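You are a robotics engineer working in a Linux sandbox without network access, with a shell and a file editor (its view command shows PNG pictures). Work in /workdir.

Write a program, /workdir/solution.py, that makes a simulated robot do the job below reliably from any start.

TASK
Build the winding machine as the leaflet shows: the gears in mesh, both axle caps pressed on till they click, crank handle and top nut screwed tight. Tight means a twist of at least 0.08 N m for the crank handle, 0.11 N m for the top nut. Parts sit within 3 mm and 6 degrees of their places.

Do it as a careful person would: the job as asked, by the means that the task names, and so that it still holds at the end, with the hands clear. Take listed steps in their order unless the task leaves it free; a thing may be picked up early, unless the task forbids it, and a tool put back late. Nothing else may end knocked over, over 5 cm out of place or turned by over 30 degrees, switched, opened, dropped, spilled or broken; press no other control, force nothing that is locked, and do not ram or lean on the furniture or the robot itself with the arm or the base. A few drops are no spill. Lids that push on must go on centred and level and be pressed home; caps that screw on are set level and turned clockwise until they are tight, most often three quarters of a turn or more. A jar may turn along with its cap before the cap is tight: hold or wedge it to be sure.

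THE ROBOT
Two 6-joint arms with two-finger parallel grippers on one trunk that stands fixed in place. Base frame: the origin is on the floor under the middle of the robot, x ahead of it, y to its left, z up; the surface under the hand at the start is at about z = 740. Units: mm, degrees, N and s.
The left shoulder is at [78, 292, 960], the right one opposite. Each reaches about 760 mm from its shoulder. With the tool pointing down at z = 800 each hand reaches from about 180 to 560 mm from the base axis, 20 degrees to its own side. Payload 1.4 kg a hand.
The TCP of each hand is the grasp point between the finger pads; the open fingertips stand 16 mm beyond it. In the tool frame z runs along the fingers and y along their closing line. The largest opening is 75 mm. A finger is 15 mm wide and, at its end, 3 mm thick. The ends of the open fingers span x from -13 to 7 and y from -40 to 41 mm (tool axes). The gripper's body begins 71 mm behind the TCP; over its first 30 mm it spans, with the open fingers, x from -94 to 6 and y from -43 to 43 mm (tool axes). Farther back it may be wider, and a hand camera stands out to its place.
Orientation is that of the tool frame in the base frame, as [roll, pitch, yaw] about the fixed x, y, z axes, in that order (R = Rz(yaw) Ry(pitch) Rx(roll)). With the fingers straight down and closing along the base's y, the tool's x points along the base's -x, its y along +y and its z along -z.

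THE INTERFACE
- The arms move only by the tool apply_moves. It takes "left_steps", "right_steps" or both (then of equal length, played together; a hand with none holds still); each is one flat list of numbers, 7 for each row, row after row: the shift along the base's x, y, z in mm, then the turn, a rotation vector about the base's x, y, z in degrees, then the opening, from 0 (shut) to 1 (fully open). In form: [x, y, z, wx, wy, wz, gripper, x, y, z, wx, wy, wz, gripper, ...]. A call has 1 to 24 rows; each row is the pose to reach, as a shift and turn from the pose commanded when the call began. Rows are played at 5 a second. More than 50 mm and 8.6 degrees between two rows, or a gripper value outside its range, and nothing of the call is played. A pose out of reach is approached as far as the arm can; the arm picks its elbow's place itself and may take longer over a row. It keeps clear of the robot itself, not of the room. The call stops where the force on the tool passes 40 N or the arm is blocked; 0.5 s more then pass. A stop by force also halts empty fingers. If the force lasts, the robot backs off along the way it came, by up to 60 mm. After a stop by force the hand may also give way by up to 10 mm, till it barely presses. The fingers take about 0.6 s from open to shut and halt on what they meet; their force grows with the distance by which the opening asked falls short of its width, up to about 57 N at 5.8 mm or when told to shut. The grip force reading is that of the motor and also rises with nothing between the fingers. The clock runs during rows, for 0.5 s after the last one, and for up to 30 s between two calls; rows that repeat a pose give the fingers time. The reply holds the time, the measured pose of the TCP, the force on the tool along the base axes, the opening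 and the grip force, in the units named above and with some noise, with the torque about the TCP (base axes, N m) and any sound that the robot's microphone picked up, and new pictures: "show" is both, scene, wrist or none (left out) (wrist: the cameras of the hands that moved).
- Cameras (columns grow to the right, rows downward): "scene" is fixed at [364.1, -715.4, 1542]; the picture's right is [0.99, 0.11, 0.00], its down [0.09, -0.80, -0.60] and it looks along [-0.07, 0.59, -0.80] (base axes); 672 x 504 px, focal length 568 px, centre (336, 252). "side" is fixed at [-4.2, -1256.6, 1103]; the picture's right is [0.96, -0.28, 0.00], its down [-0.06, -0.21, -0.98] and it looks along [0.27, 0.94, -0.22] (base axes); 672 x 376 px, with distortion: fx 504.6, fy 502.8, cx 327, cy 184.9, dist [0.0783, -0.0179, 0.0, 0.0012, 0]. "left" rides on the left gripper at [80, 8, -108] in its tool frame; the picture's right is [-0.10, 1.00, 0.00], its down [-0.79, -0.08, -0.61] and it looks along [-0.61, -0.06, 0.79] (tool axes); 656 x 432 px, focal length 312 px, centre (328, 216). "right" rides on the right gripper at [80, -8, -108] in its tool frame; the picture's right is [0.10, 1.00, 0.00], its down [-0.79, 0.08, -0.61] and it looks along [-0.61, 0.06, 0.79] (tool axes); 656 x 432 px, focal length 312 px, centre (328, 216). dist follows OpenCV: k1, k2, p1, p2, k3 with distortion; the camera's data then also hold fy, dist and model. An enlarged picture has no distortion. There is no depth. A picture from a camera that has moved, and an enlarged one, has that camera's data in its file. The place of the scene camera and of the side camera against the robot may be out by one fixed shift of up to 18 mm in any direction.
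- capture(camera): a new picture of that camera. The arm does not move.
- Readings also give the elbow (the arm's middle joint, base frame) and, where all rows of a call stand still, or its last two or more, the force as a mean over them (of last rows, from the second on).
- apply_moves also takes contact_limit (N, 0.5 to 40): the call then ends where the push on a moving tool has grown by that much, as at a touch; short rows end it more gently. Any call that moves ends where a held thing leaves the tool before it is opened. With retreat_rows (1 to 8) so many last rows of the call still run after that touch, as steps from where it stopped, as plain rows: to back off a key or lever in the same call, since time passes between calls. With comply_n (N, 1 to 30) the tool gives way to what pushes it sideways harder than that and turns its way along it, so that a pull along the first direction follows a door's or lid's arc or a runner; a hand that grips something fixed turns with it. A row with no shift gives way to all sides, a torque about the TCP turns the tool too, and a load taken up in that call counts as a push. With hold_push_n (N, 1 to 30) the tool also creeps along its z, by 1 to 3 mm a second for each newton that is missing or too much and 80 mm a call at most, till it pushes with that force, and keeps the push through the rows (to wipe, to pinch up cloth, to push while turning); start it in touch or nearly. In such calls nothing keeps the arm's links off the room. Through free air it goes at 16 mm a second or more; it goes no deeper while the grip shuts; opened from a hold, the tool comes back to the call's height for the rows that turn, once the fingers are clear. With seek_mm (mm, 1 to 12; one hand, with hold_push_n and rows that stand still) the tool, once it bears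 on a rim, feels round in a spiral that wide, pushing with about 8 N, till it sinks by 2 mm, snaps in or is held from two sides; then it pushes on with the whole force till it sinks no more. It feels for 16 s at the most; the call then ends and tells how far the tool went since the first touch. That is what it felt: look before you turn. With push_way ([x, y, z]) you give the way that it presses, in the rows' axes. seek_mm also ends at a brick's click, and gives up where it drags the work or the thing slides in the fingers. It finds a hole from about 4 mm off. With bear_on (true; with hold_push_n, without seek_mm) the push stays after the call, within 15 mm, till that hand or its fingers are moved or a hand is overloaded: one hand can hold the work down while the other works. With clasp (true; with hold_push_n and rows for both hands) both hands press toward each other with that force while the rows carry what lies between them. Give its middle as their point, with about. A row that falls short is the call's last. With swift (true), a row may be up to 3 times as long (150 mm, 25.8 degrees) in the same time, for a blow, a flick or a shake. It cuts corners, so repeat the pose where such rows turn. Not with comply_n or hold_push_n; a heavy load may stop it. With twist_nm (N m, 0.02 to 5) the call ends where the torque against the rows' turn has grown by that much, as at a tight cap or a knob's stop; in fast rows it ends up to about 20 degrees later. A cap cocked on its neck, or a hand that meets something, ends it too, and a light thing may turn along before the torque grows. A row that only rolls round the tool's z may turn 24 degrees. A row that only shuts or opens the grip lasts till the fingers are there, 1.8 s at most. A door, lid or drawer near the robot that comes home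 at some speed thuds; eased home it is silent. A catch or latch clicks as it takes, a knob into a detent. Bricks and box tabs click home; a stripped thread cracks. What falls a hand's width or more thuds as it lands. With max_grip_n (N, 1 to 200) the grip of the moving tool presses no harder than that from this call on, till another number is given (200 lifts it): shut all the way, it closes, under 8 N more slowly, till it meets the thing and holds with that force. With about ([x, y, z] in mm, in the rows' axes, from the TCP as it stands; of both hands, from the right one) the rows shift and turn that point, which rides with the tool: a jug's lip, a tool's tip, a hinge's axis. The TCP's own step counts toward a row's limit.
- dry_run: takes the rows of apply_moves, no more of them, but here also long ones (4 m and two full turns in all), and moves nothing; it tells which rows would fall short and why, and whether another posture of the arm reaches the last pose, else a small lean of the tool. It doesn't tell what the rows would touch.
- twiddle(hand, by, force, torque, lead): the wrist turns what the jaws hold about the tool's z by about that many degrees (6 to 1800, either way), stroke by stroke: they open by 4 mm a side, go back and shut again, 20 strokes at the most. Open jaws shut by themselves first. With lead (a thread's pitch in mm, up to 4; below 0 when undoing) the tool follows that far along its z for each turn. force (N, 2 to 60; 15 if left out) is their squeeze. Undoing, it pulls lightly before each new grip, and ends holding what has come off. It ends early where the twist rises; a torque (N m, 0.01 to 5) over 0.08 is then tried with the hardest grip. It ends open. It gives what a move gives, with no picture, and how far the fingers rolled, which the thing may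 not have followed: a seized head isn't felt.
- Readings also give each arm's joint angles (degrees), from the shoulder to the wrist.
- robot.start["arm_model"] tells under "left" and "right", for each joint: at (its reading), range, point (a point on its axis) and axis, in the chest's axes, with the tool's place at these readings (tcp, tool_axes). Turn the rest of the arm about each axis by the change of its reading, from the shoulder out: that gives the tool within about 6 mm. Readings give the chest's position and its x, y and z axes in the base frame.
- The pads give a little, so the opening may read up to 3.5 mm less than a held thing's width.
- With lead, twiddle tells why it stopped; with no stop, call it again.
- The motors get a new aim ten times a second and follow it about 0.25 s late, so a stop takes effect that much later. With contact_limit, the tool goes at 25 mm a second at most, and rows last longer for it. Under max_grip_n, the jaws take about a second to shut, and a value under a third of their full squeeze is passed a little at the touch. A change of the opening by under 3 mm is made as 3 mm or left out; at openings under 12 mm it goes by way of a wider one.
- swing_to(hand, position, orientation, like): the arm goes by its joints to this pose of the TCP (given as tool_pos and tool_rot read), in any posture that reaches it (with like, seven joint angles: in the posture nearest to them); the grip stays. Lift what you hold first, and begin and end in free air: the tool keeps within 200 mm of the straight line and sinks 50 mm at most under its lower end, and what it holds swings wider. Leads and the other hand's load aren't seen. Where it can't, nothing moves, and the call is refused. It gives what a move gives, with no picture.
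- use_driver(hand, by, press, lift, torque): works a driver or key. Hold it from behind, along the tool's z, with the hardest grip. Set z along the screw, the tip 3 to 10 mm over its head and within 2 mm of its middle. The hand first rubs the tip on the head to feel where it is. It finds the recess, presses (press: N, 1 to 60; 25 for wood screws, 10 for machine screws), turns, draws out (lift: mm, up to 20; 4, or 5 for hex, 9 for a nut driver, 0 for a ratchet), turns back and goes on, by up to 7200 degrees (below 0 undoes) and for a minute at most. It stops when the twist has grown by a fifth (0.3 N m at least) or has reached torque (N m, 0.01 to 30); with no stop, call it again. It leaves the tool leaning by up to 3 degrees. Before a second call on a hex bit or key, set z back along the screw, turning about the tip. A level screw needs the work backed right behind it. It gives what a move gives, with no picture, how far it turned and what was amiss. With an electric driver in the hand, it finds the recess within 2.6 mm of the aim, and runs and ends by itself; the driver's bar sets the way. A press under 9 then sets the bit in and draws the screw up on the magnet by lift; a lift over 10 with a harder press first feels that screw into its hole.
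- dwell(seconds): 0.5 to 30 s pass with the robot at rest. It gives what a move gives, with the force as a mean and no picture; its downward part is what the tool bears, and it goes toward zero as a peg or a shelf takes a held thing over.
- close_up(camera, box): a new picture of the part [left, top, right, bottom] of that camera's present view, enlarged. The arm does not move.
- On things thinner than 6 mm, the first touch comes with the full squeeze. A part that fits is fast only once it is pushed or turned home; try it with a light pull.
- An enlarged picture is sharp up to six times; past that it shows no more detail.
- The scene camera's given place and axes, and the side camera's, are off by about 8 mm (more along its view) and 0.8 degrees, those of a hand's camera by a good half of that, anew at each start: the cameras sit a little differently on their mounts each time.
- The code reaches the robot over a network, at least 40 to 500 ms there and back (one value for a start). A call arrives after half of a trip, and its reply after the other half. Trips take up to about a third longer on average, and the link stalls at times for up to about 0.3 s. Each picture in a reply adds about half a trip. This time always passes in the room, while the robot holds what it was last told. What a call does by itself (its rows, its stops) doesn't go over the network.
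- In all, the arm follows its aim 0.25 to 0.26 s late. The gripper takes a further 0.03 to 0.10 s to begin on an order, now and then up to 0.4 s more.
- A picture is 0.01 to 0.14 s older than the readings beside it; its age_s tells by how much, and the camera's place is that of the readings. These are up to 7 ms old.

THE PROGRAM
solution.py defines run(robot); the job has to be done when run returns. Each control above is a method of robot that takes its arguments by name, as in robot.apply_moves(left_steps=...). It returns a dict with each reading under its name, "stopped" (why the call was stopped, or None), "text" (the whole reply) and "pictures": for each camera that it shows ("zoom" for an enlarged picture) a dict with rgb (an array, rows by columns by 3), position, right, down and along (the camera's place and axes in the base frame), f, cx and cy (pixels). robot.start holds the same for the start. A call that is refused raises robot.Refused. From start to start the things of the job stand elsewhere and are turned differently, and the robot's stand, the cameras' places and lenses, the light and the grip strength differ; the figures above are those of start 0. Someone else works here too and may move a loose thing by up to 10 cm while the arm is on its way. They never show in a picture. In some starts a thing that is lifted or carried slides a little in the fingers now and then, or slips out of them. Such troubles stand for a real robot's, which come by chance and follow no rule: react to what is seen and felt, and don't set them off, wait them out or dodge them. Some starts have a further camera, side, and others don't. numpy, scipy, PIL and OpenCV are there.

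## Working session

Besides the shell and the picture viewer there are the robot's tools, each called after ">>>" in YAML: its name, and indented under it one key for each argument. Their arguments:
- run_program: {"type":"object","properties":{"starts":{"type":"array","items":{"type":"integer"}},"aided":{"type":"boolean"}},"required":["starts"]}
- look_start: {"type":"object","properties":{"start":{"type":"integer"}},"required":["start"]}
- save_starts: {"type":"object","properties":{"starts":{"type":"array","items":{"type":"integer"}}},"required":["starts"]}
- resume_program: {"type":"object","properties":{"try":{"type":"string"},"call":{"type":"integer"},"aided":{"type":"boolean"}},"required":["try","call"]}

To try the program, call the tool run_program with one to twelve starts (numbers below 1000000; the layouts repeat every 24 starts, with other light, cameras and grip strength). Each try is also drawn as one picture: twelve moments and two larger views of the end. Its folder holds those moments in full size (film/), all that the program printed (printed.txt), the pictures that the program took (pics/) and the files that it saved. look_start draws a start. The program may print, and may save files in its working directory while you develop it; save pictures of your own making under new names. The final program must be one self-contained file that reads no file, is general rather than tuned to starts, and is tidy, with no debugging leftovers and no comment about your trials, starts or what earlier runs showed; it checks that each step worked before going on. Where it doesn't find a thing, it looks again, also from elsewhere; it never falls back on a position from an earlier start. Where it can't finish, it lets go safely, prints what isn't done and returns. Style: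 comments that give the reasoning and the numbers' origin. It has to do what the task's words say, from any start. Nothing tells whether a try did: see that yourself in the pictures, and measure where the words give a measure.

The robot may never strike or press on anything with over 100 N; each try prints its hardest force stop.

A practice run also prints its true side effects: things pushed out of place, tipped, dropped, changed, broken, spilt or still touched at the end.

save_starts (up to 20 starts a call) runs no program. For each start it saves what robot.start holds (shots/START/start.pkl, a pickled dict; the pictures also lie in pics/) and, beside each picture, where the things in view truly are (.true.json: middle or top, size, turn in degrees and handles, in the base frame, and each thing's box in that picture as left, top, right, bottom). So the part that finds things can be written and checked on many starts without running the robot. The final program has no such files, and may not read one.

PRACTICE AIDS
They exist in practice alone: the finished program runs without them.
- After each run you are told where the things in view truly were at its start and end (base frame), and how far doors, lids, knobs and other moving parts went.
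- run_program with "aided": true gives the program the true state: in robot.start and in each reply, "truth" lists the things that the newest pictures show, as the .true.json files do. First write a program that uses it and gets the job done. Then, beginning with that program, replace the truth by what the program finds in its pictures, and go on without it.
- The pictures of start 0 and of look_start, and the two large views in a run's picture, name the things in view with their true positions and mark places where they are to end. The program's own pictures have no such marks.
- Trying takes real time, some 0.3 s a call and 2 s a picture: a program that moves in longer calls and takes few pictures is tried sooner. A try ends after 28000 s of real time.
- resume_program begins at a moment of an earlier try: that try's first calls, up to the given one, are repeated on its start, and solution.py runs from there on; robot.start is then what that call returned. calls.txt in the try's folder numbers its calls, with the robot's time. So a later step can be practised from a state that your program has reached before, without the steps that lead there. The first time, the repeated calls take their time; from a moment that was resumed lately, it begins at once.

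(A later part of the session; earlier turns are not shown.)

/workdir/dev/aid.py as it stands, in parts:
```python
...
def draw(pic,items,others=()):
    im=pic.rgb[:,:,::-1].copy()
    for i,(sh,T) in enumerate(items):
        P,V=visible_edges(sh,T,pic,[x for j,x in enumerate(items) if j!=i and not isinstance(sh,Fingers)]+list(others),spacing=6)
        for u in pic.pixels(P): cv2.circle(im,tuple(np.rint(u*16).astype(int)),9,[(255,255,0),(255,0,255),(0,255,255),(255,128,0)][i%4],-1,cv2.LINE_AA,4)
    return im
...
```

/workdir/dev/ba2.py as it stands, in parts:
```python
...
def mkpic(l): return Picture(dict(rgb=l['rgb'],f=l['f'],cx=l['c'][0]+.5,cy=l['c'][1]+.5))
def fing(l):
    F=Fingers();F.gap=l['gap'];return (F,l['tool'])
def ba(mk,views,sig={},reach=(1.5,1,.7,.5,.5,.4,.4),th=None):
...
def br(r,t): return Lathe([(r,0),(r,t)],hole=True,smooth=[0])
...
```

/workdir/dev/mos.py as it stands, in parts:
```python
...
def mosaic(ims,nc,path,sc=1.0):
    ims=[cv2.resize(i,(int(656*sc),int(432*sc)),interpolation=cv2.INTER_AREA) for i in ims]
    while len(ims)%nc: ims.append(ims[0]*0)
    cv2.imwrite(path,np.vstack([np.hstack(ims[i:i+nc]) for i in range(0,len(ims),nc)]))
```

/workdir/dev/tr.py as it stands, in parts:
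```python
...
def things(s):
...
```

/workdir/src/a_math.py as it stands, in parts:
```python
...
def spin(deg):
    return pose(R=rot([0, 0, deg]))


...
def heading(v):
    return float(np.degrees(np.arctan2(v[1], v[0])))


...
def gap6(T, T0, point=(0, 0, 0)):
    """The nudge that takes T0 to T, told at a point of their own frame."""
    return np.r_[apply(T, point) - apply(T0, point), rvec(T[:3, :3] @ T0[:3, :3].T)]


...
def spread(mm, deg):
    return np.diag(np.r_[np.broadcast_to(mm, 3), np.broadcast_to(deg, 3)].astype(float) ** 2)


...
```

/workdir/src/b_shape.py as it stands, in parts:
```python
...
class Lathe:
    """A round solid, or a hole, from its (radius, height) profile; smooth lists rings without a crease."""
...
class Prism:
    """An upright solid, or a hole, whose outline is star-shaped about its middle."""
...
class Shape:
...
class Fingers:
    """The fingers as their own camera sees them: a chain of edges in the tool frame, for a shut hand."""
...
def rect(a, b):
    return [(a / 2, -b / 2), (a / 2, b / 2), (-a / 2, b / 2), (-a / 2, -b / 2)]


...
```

```bash
cd /workdir; cat dev/mos.py; python3 -c "
import sys;sys.path.insert(0,'dev')
from mos import *
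import cv2,glob
fs=sorted(glob.glob('runs/015_start11/u_*.png'));print(fs)
mosaic([cv2.imread(f) for f in fs],3,'v/m.jpg')
"; ls start0/pics pics; sed -n 1,12p runs/015_start11/calls.txt | cut -c1-220
```

```text
import pickle,cv2,numpy as np,sys
def mosaic(ims,nc,path,sc=1.0):
    ims=[cv2.resize(i,(int(656*sc),int(432*sc)),interpolation=cv2.INTER_AREA) for i in ims]
    while len(ims)%nc: ims.append(ims[0]*0)
    cv2.imwrite(path,np.vstack([np.hstack(ims[i:i+nc]) for i in range(0,len(ims),nc)]))
['runs/015_start11/u_ core_15.png', 'runs/015_start11/u_ core_75.png', 'runs/015_start11/u_p nut_15.png', 'runs/015_start11/u_p nut_75.png', 'runs/015_start11/u_plate_15.png']
pics:

start0/pics:
000_left.json
000_left.png
000_right.json
000_right.png
000_scene.json
000_scene.png
000_side.json
000_side.png
1 0.8 s swing_to
2 0.8 s capture
3 3.5 s apply_moves
4 3.6 s close_up
5 7.4 s apply_moves
6 7.5 s close_up
7 12.0 s apply_moves
8 12.1 s close_up
9 15.1 s apply_moves
10 15.2 s close_up
11 18.8 s apply_moves
12 19.5 s swing_to
```

View /workdir/v/m.jpg

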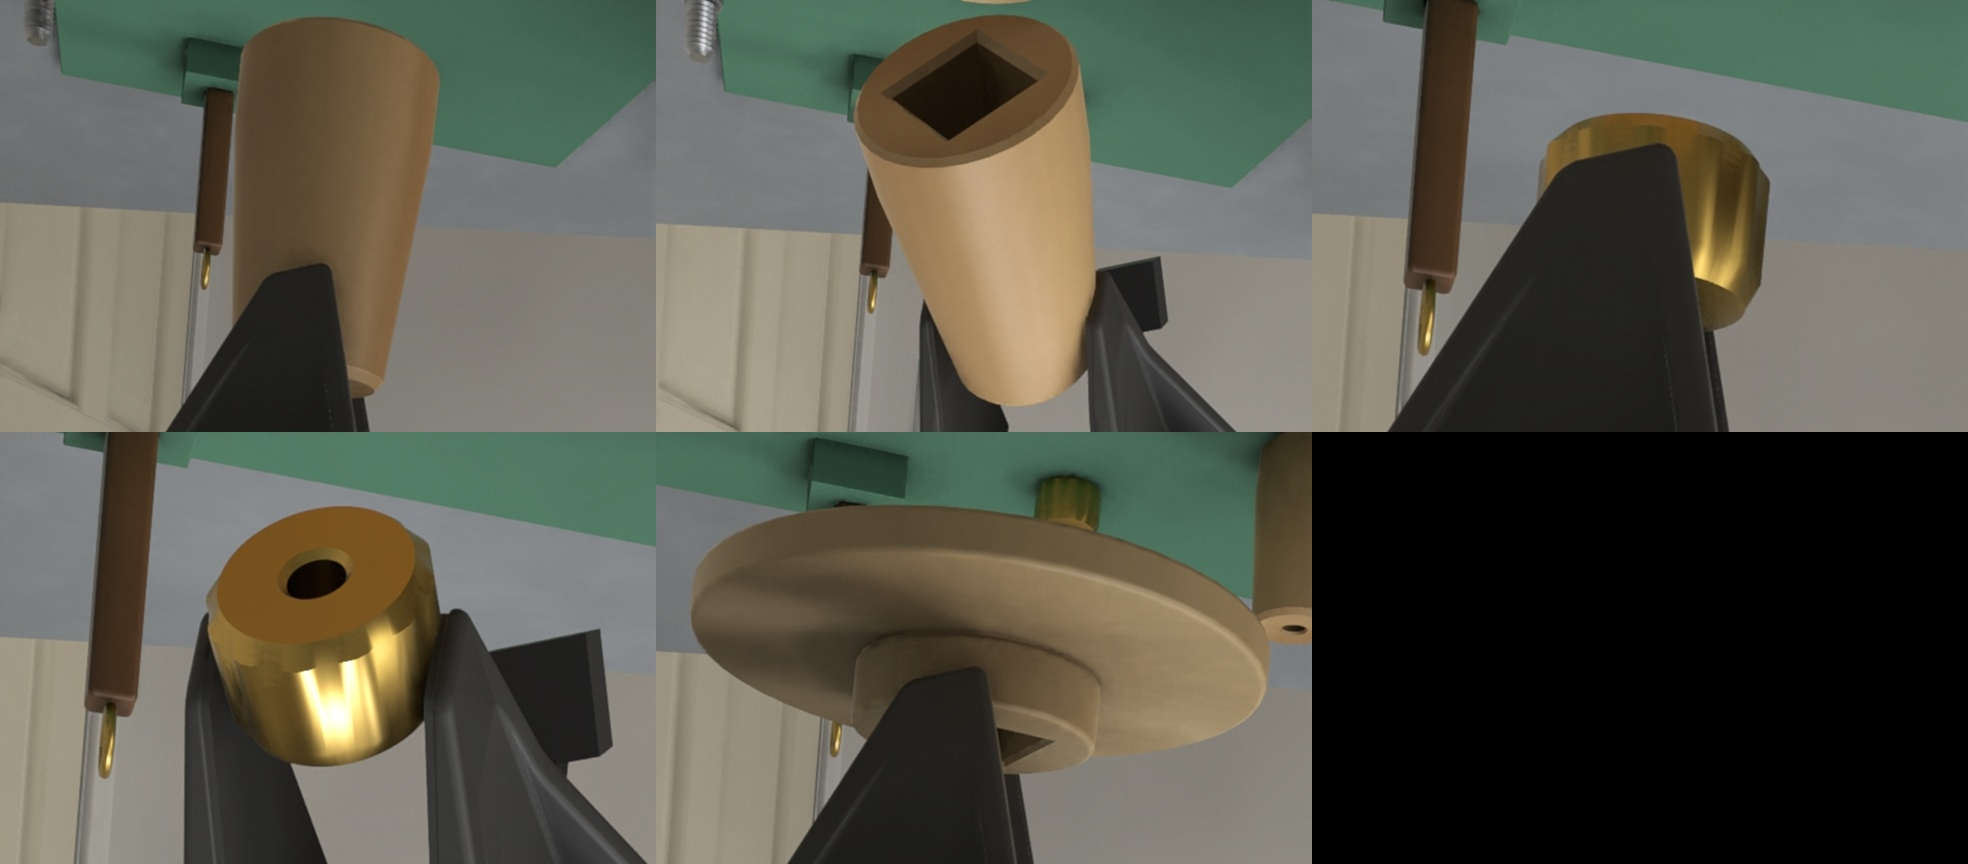

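View /workdir/start0/pics/000_scene.png

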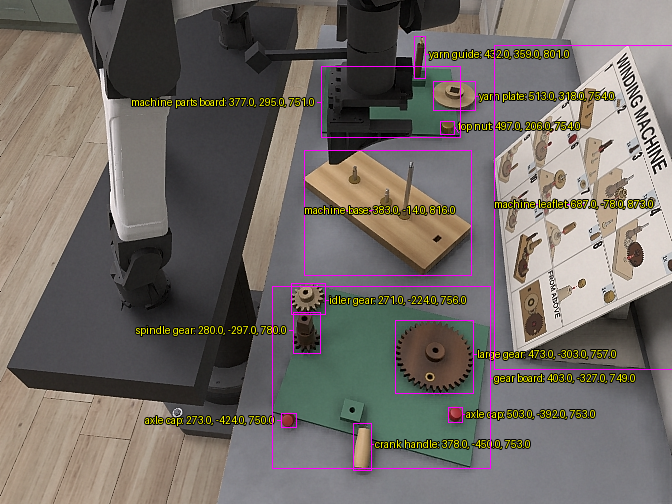

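```bash
cd /workdir; cat dev/ba2.py dev/tr.py; python3 -c "
import sys;sys.path.insert(0,'dev')
from tr import *
for s in (0,11):
  for n,t in things(s).items(): print(s,n,{k:v for k,v in t.items() if k not in('name','box')})
" | cut -c1-200
```

```text
from aid import *
import inspect
def raw(shape,eye,step):
    P,V=map(np.vstack,zip(*[e for s in shape.solids for e in s.edges(eye,step)]));return P,V
def mkpic(l): return Picture(dict(rgb=l['rgb'],f=l['f'],cx=l['c'][0]+.5,cy=l['c'][1]+.5))
def fing(l):
    F=Fingers();F.gap=l['gap'];return (F,l['tool'])
def ba(mk,views,sig={},reach=(1.5,1,.7,.5,.5,.4,.4),th=None):
    th=th or {k:p.default for k,p in inspect.signature(mk).parameters.items()}
    keys=list(th);th0=dict(th);th=dict(th)
    for mm in reach:
        sh=mk(**th);shs=[mk(**{**th,k:th[k]+2e-4}) for k in keys]
        A=np.diag([1/sig.get(k,2)**2 for k in keys]);b=-A@np.array([th[k]-th0[k] for k in keys]);st=[]
        for v in views:
            T=v['T'];eye=inv(T)[:3,3];piv=apply(T,sh.mid);pic=v['pic'];step=max(.5,5*max(60,piv[2])/pic.f)
            p,t=raw(sh,eye,step);k=~sh.hides(p,eye);P=apply(T,p);k&=pic.shows(P)
            for o,To in v.get('others',()):
                I=inv(To);k[k]=~o.hides(apply(I,P[k]),I[:3,3])
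            n,J=edge_slopes(pic,P[k],t[k]@T[:3,:3].T,piv);Jg=[]
            for s2 in shs:
                p2,_=raw(s2,eye,step)
                Jg.append((J[:,:3]*((p2[k]-p[k])@T[:3,:3].T)).sum(1)/2e-4 if len(p2)==len(p) else np.zeros(k.sum()))
            r=float(np.clip(mm*pic.f/np.median(P[k,2]),2.5,45))
            D,G=pic.edges_near(pic.pixels(P[k]),n,r);q=G**2/(G**2+.035**2)*(0.5+0.5*G/(G.max(1)[:,None]+1e-9));s=max(.6,.45*r)
            w=q*np.exp(-.5*(D/s)**2);w/=w.sum(1)[:,None]+.15;w/=(2*max(.6,.2*r))**2
            J=np.c_[J,np.array(Jg).T];H=J.T@(J*w.sum(1)[:,None]);g=J.T@(w*D).sum(1)
            H[:6,:6]+=v['info'];g[:6]-=v['info']@gap6(T,v['T0'],sh.mid)
            Hi=np.linalg.inv(H[:6,:6]);A+=H[6:,6:]-H[6:,:6]@Hi@H[:6,6:];b+=g[6:]-H[6:,:6]@Hi@g[:6];st.append((Hi,H[:6,6:],g[:6],piv))
        d=np.linalg.solve(A,b)
        for v,s in zip(views,st): v['T']=nudge(v['T'],s[0]@(s[2]-s[1]@d),s[3])
        th={k:th[k]+x for k,x in zip(keys,d)}
    print(mk.__name__,' '.join(f'{k}={th[k]:.2f}({s:.2f})' for k,s in zip(keys,np.sqrt(np.diag(np.linalg.inv(A))))))
    return th
def views_of(L,name,mm=1.5,deg=.5):
    return [dict(T=l['T'],T0=l['T'],pic=mkpic(l),others=[fing(l)],info=np.linalg.inv(spread(mm,deg)),l=l) for l in L if l['name']==name and l['score']>.4]
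def tth(count,rr,rt,w0,w1,w2,w3):
    r=1.5*count;flank=[(np.sqrt(rr**2-w0**2),w0),(r-1,w1),(r+1.2,w2),(rt,w3)]
    tooth=np.array([(x,-y) for x,y in flank]+flank[::-1])
    return np.vstack([tooth@rot([0,0,360*i/count])[:2,:2].T for i in range(count)])
def hb(r,f,t,c): return Lathe([(r,f),(r,t-c),(r-c,t)])
def br(r,t): return Lathe([(r,0),(r,t)],hole=True,smooth=[0])
def large(h=10,rr=50.25,rt=57,w0=2.7,w1=2.4,w2=1.75,w3=.75,rh=14,c=1,rb=4.2,ri=40,r1=5.5,H=22):
    return Shape(Prism(tth(36,rr,rt,w0,w1,w2,w3),0,h,posts=False),hb(rh,h,H,c),br(rb,H),Lathe([(r1,h-1),(r1,h+.1)],at=(ri,0),smooth=[0]))
def idler(h=10,rr=20.25,rt=27,w0=2.1,w1=2.3,w2=1.75,w3=.75,rh=12,c=1,rb=4.2,H=22):
    return Shape(Prism(tth(16,rr,rt,w0,w1,w2,w3),0,h,posts=False),hb(rh,h,H,c),br(rb,H))
def spindle(h=10,rr=14.25,rt=21,w0=1.9,w1=2.25,w2=1.75,w3=.75,rh=13,c=1,rb=4.2,hs=41,sq=17.5,H=68):
    return Shape(Prism(tth(12,rr,rt,w0,w1,w2,w3),0,h,posts=False),hb(rh,h,hs,c),Prism(rect(sq,sq),hs,H),br(rb,H))
def plate(r=45,h=6,rh=19,sq=18.3,H=16):
    return Shape(Lathe([(r,0),(r,h),(rh,h),(rh,H)]),Prism(rect(sq,sq),0,H,hole=True,posts=False))
def core(r0=19.5,r1=15.3,c=1.5,r2=13.8,rb=4.2,H=60): return Shape(Lathe([(r0,0),(r1,H-c),(r2,H)]),br(rb,H))
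def cap(r=9,h=11,r1=7.5,H=14): return Shape(Lathe([(r,0),(r,h),(r1,H)],smooth=[1]))
def nut(r=12.7,h=15.5,r1=11.7,H=17): return Shape(Lathe([(r,0),(r,h),(r1,H)],smooth=[1]))
def guide(w=14,t=15,h=88,zr=97.5,R=9.7,r=1.7): return Shape(Prism(rect(8,14),0,t),Prism(rect(w,w),t,h),Eyelet(zr,R,r))
def base(L=290,W=130,H=21,x0=-46,x1=-3.5,x2=75,xs=-120,sa=8.6,sb=14.6,wr=11,wh=2,s0=120,t0=130,s1=24,t1=33,r=4,rt=3):
    ax=lambda x,s,t: Lathe(np.array([(wr,0),(wr,wh),(r,wh),(r,s),(rt,s),(rt,t-.8),(rt-.8,t)])+[0,H],at=(x,0))
    return Shape(Prism(rect(L,W),0,H),Prism(rect(sa,sb),0,H,(xs,0),True,[1],False),ax(x0,s0,t0),ax(x1,s1,t1),ax(x2,s1,t1))
import json,numpy as np
def things(s):
    T={}
    for cam in ['scene','right','left','side']:
        for t in json.load(open(f'/workdir/shots/{s}/pics/000_{cam}.true.json'))['things']:
            T[(t['name'],tuple(t['centre']))]=t
    d={}
    for k,t in sorted(T.items()): d[k[0]+'2' if k[0] in d else k[0]]=t
    return d
0 axle cap {'centre': [273.0, -424.0, 750.0], 'size': [18.0, 18.0, 14.0], 'yaw': 75.0, 'tilt': 28, 'foot_top_z': [739.0, 761.0]}
0 axle cap2 {'centre': [503.0, -392.0, 753.0], 'size': [18.0, 18.0, 14.0], 'yaw': -118.0, 'tilt': 0, 'foot_top_z': [746.0, 760.0]}
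0 crank handle {'centre': [378.0, -450.0, 753.0], 'size': [21.0, 21.0, 60.0], 'yaw': -178.0, 'tilt': 98, 'foot_top_z': [735.0, 770.0]}
0 gear board {'centre': [403.0, -327.0, 749.0], 'size': [220.0, 280.0, 18.0], 'yaw': -100.0, 'tilt': 0, 'foot_top_z': [740.0, 758.0]}
0 idler gear {'centre': [271.0, -224.0, 756.0], 'size': [54.0, 54.0, 22.0], 'yaw': -34.0, 'tilt': 11, 'foot_top_z': [738.0, 773.0]}
0 large gear {'centre': [473.0, -303.0, 757.0], 'size': [114.0, 114.0, 22.0], 'yaw': -100.0, 'tilt': 0, 'foot_top_z': [746.0, 768.0]}
0 machine base {'centre': [383.0, -14.0, 816.0], 'size': [290.0, 130.0, 151.0], 'yaw': 141.0, 'tilt': 0, 'foot_top_z': [740.0, 891.0]}
0 machine leaflet {'centre': [687.0, -78.0, 873.0], 'size': [420.0, 193.0, 265.0], 'yaw': -89.0, 'tilt': 0, 'foot_top_z': [740.0, 1005.0]}
0 machine parts board {'centre': [377.0, 295.0, 751.0], 'size': [220.0, 280.0, 22.0], 'yaw': -86.0, 'tilt': 0, 'foot_top_z': [740.0, 762.0]}
0 spindle gear {'centre': [280.0, -297.0, 780.0], 'size': [42.0, 42.0, 68.0], 'yaw': 169.0, 'tilt': 0, 'foot_top_z': [746.0, 814.0]}
0 top nut {'centre': [497.0, 206.0, 754.0], 'size': [26.0, 26.0, 17.0], 'yaw': -161.0, 'tilt': 0, 'foot_top_z': [746.0, 763.0]}
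0 winding core {'centre': [282.0, 250.0, 776.0], 'size': [39.0, 39.0, 60.0], 'yaw': -97.0, 'tilt': 0, 'foot_top_z': [746.0, 806.0]}
0 yarn guide {'centre': [432.0, 359.0, 801.0], 'size': [14.0, 23.0, 109.0], 'yaw': 4.0, 'tilt': 0, 'foot_top_z': [747.0, 856.0]}
0 yarn plate {'centre': [513.0, 318.0, 754.0], 'size': [90.0, 90.0, 16.0], 'yaw': -14.0, 'tilt': 0, 'foot_top_z': [746.0, 762.0]}
11 axle cap {'centre': [259.0, -359.0, 747.0], 'size': [18.0, 18.0, 14.0], 'yaw': 17.0, 'tilt': 0, 'foot_top_z': [740.0, 754.0]}
11 axle cap2 {'centre': [552.0, -422.0, 753.0], 'size': [18.0, 18.0, 14.0], 'yaw': -130.0, 'tilt': 0, 'foot_top_z': [746.0, 760.0]}
11 crank handle {'centre': [284.0, -322.0, 755.0], 'size': [21.0, 21.0, 60.0], 'yaw': -95.0, 'tilt': 87, 'foot_top_z': [739.0, 771.0]}
11 gear board {'centre': [424.0, -370.0, 749.0], 'size': [220.0, 280.0, 18.0], 'yaw': -89.0, 'tilt': 0, 'foot_top_z': [740.0, 758.0]}
11 idler gear {'centre': [363.0, -347.0, 757.0], 'size': [54.0, 54.0, 22.0], 'yaw': -139.0, 'tilt': 0, 'foot_top_z': [746.0, 768.0]}
11 large gear {'centre': [488.0, -333.0, 757.0], 'size': [114.0, 114.0, 22.0], 'yaw': -89.0, 'tilt': 0, 'foot_top_z': [746.0, 768.0]}
11 machine base {'centre': [377.0, -55.0, 816.0], 'size': [290.0, 130.0, 151.0], 'yaw': -161.0, 'tilt': 0, 'foot_top_z': [740.0, 891.0]}
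11 machine leaflet {'centre': [699.0, -49.0, 873.0], 'size': [420.0, 193.0, 265.0], 'yaw': -90.0, 'tilt': 0, 'foot_top_z': [740.0, 1005.0]}
11 machine parts board {'centre': [391.0, 242.0, 751.0], 'size': [220.0, 280.0, 22.0], 'yaw': -109.0, 'tilt': 0, 'foot_top_z': [740.0, 762.0]}
11 spindle gear {'centre': [339.0, -462.0, 780.0], 'size': [42.0, 42.0, 68.0], 'yaw': -27.0, 'tilt': 0, 'foot_top_z': [746.0, 814.0]}
11 top nut {'centre': [386.0, 289.0, 754.0], 'size': [26.0, 26.0, 17.0], 'yaw': 152.0, 'tilt': 0, 'foot_top_z': [746.0, 763.0]}
11 winding core {'centre': [297.0, 255.0, 776.0], 'size': [39.0, 39.0, 60.0], 'yaw': 97.0, 'tilt': 0, 'foot_top_z': [746.0, 806.0]}
11 yarn guide {'centre': [467.0, 279.0, 801.0], 'size': [14.0, 23.0, 109.0], 'yaw': -19.0, 'tilt': 0, 'foot_top_z': [747.0, 856.0]}
11 yarn plate {'centre': [406.0, 157.0, 754.0], 'size': [90.0, 90.0, 16.0], 'yaw': 130.0, 'tilt': 0, 'foot_top_z': [746.0, 762.0]}
```

```bash
cd /workdir; cat > t.py <<'E'
import sys;sys.path.insert(0,'dev')
from ba2 import *;from mos import *
L=pickle.load(open('runs/015_start11/log.pkl','rb'))
def views(name):
    V=[]
    for i,l in enumerate(L):
        if l['name']!=name: continue
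        v=dict(T=l['T'],T0=l['T'],pic=mkpic(l),others=[fing(l)],info=np.linalg.inv(spread(2,2)),l=l)
        if l['hand']=='right':
            p=L[i-1];F=Fingers();F.gap=p['gap'];v['others'].append((F,l['T']@inv(p['T'])@p['tool']))
        V.append(v)
    return V
def core(rb0=18.7,cb=1.,r0=19.5,r1=15.3,c=1.5,r2=13.8,rb=4.2,sq=21.,sq2=18.6,cz=1.5):
    return Shape(Lathe([(rb0,0),(r0,cb),(r1,60-c),(r2,60)]),br(rb,60),Prism(rect(sq,sq),0,cz,hole=True,rims=[0],posts=False),Prism(rect(sq2,sq2),cz,14,hole=True,rims=[0],posts=False))
def nut(rb0=11.,cb=1.5,r=12.7,h=15.5,r1=11.7,rh=4.,rh2=3.2,ch=1): return Shape(Lathe([(rb0,0),(r,cb),(r,h),(r1,17)]),Lathe([(rh,0),(rh2,ch),(rh2,12)],hole=True,smooth=[2]))
def plate(r=45,h=5.5,h2=6,rh=19,sq=18.3,c=.6): return Shape(Lathe([(r,c),(r,h),(rh,h2),(rh,16-c)]),Prism(rect(sq,sq),0,16,hole=True,posts=False))
ims=[]
for name,mk in (('winding core',core),('top nut',nut),('yarn plate',plate)):
    V=views(name)
    if mk is core:
        v=V[-1];sh=core();best=max((fit(sh,v['T']@spin(a),v['pic'],v['T']@spin(a),spread(2,(3,3,3)),v['others'],(3,2,1,.5)) for a in range(0,90,5)),key=lambda r:r[1])
        v['T']=v['T0']=best[0];print('yaw of recess',heading((v['l']['cam']@best[0])[:3,0]),gap6(best[0],v['l']['T']),best[1])
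    th=ba(mk,V);sh=mk(**th)
    for v in V:
        if v['l']['hand']=='right' or v is V[3]: ims.append(draw(v['pic'],[(sh,v['T'])],v['others']))
mosaic(ims,3,'v/m.jpg')
E
python3 t.py
```

```text
yaw of recess 157.27758331229316 [-0.09 -1.17  1.04 17.59 39.35 77.95] 0.580442601647569
core rb0=18.65(0.04) cb=0.93(0.03) r0=20.00(0.02) r1=15.68(0.03) c=1.94(0.02) r2=14.05(0.03) rb=5.03(0.02) sq=20.86(0.07) sq2=18.62(0.08) cz=1.25(0.04)
nut rb0=10.75(0.04) cb=1.73(0.02) r=12.36(0.02) h=16.03(0.02) r1=11.62(0.02) rh=3.01(0.04) rh2=3.02(0.04) ch=0.02(0.05)
plate r=48.16(0.12) h=5.33(0.02) h2=5.55(0.03) rh=20.74(0.05) sq=20.04(0.05) c=0.11(0.02)
```

View /workdir/v/m.jpg

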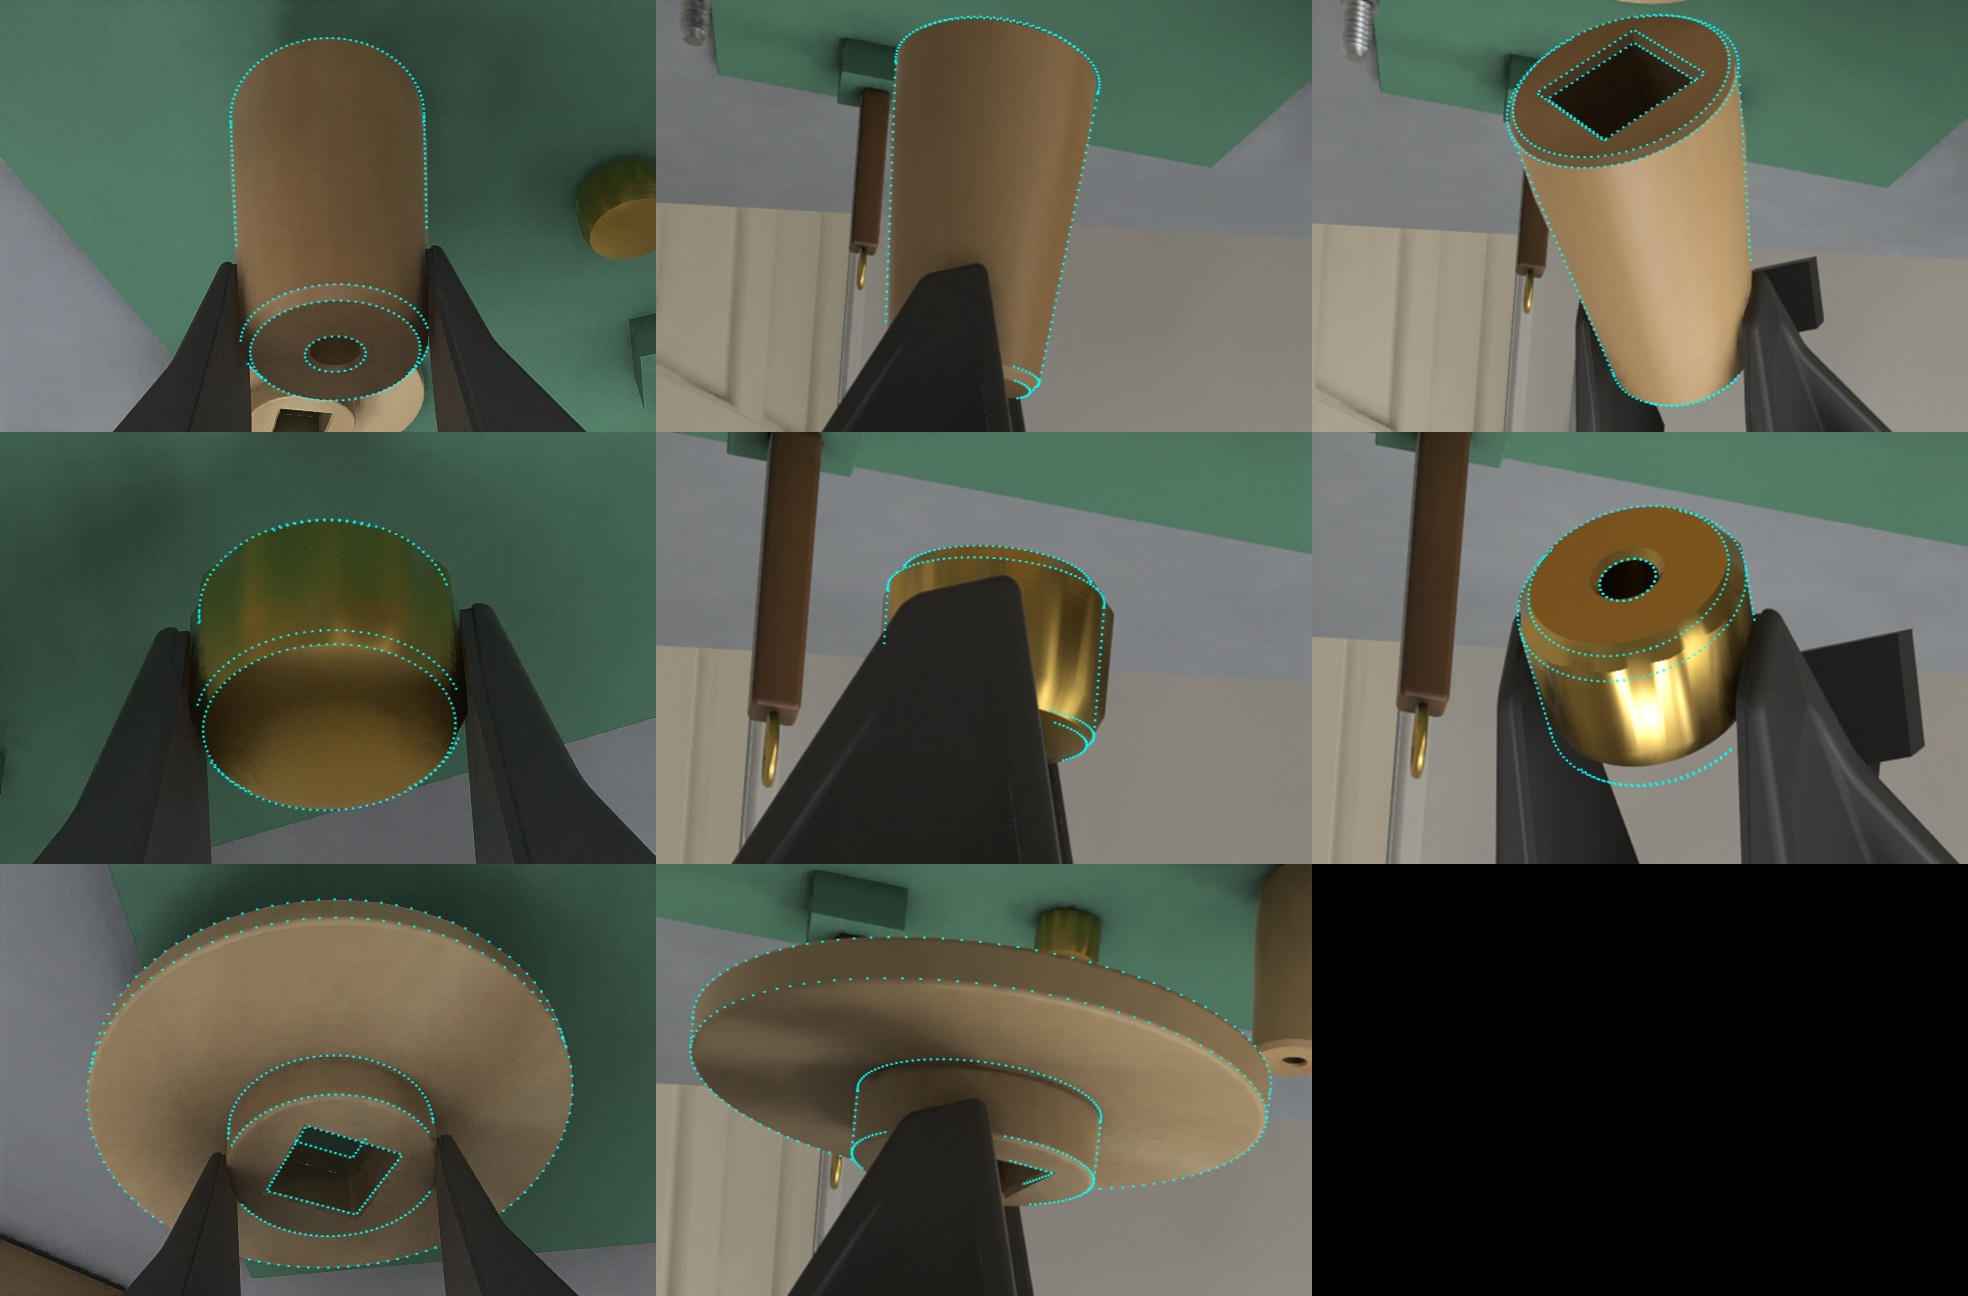

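```bash
cd /workdir; python3 - <<'E'
import pickle,numpy as np,sys
sys.path.insert(0,'dev')
from mos import *
ims=[]
for s in range(20):
    r=pickle.load(open(f'shots/{s}/start.pkl','rb'))
    print(s,[(h,p['rgb'].shape[:2],p['f'],p['cx'],p['cy'],'dist' in p) for h,p in r['pictures'].items() if h in('left','right')],np.round(r['chest position']),r['left_tool_pos'],r['right_tool_pos'])
    if s<6: ims+=[r['pictures'][h]['rgb'][:,:,::-1].copy() for h in('right','left')]
mosaic(ims,4,'v/m.jpg',.72)
E
```

```text
0 [('right', (432, 656), 311.6, 328.0, 216.0, False), ('left', (432, 656), 311.6, 328.0, 216.0, False)] [  0.  -0. 960.] [285.0, 175.3, 991.3] [305.7, -130.2, 1012.5]
1 [('right', (432, 656), 311.6, 328.0, 216.0, False), ('left', (432, 656), 311.6, 328.0, 216.0, False)] [ -0.   0. 960.] [216.8, 510.8, 983.5] [294.6, -406.5, 958.8]
2 [('right', (432, 656), 311.6, 328.0, 216.0, False), ('left', (432, 656), 311.6, 328.0, 216.0, False)] [  0.   0. 960.] [299.0, 146.6, 1001.5] [270.8, -456.4, 959.6]
3 [('right', (432, 656), 311.6, 328.0, 216.0, False), ('left', (432, 656), 311.6, 328.0, 216.0, False)] [  0.   0. 960.] [269.3, 448.9, 960.9] [292.7, -158.8, 1017.7]
4 [('right', (432, 656), 311.6, 328.0, 216.0, False), ('left', (432, 656), 311.6, 328.0, 216.0, False)] [ -0.  -0. 960.] [289.6, 165.7, 998.8] [269.8, -455.4, 998.1]
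5 [('right', (432, 656), 311.6, 328.0, 216.0, False), ('left', (432, 656), 311.6, 328.0, 216.0, False)] [ -0.   0. 960.] [298.0, 327.0, 1001.9] [270.3, -28.8, 963.0]
6 [('right', (432, 656), 311.6, 328.0, 216.0, False), ('left', (432, 656), 311.6, 328.0, 216.0, False)] [  0.   0. 960.] [288.1, 419.3, 961.4] [275.9, -569.9, 964.6]
7 [('right', (432, 656), 311.6, 328.0, 216.0, False), ('left', (432, 656), 311.6, 328.0, 216.0, False)] [ -0.   0. 960.] [284.0, 427.4, 1005.7] [233.3, -491.2, 960.6]
8 [('right', (432, 656), 311.6, 328.0, 216.0, False), ('left', (432, 656), 311.6, 328.0, 216.0, False)] [ -0.   0. 960.] [321.3, 97.7, 962.2] [339.4, -202.5, 962.1]
9 [('right', (432, 656), 311.6, 328.0, 216.0, False), ('left', (432, 656), 311.6, 328.0, 216.0, False)] [  0.   0. 960.] [270.9, 40.5, 964.5] [231.2, -495.6, 960.6]
10 [('right', (432, 656), 311.6, 328.0, 216.0, False), ('left', (432, 656), 311.6, 328.0, 216.0, False)] [ -0.   0. 960.] [282.2, 432.7, 958.7] [238.4, -491.1, 988.3]
11 [('right', (432, 656), 311.6, 328.0, 216.0, False), ('left', (432, 656), 311.6, 328.0, 216.0, False)] [ -0.  -0. 960.] [305.7, 128.5, 962.0] [347.3, -186.3, 962.6]
12 [('right', (432, 656), 311.6, 328.0, 216.0, False), ('left', (432, 656), 311.6, 328.0, 216.0, False)] [  0.  -0. 960.] [230.1, 496.1, 960.4] [290.0, -425.9, 1006.1]
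13 [('right', (432, 656), 311.6, 328.0, 216.0, False), ('left', (432, 656), 311.6, 328.0, 216.0, False)] [ -0.  -0. 960.] [315.5, 110.5, 963.9] [300.6, -139.3, 963.1]
14 [('right', (432, 656), 311.6, 328.0, 216.0, False), ('left', (432, 656), 311.6, 328.0, 216.0, False)] [ -0.  -0. 960.] [320.8, 232.5, 961.3] [314.9, -108.5, 962.6]
15 [('right', (432, 656), 311.6, 328.0, 216.0, False), ('left', (432, 656), 311.6, 328.0, 216.0, False)] [  0.  -0. 960.] [265.0, 461.7, 981.9] [260.8, -463.8, 960.6]
16 [('right', (432, 656), 311.6, 328.0, 216.0, False), ('left', (432, 656), 311.6, 328.0, 216.0, False)] [ -0.  -0. 960.] [269.5, 50.6, 964.2] [240.7, -493.2, 1025.5]
17 [('right', (432, 656), 311.6, 328.0, 216.0, False), ('left', (432, 656), 311.6, 328.0, 216.0, False)] [  0.  -0. 960.] [351.3, 183.5, 962.6] [306.5, -128.6, 963.1]
18 [('right', (432, 656), 311.6, 328.0, 216.0, False), ('left', (432, 656), 311.6, 328.0, 216.0, False)] [ -0.  -0. 960.] [333.5, 212.7, 983.8] [287.0, -419.5, 1006.0]
19 [('right', (432, 656), 311.6, 328.0, 216.0, False), ('left', (432, 656), 311.6, 328.0, 216.0, False)] [  0.   0. 960.] [312.0, 112.1, 963.2] [328.8, -218.2, 961.8]
```

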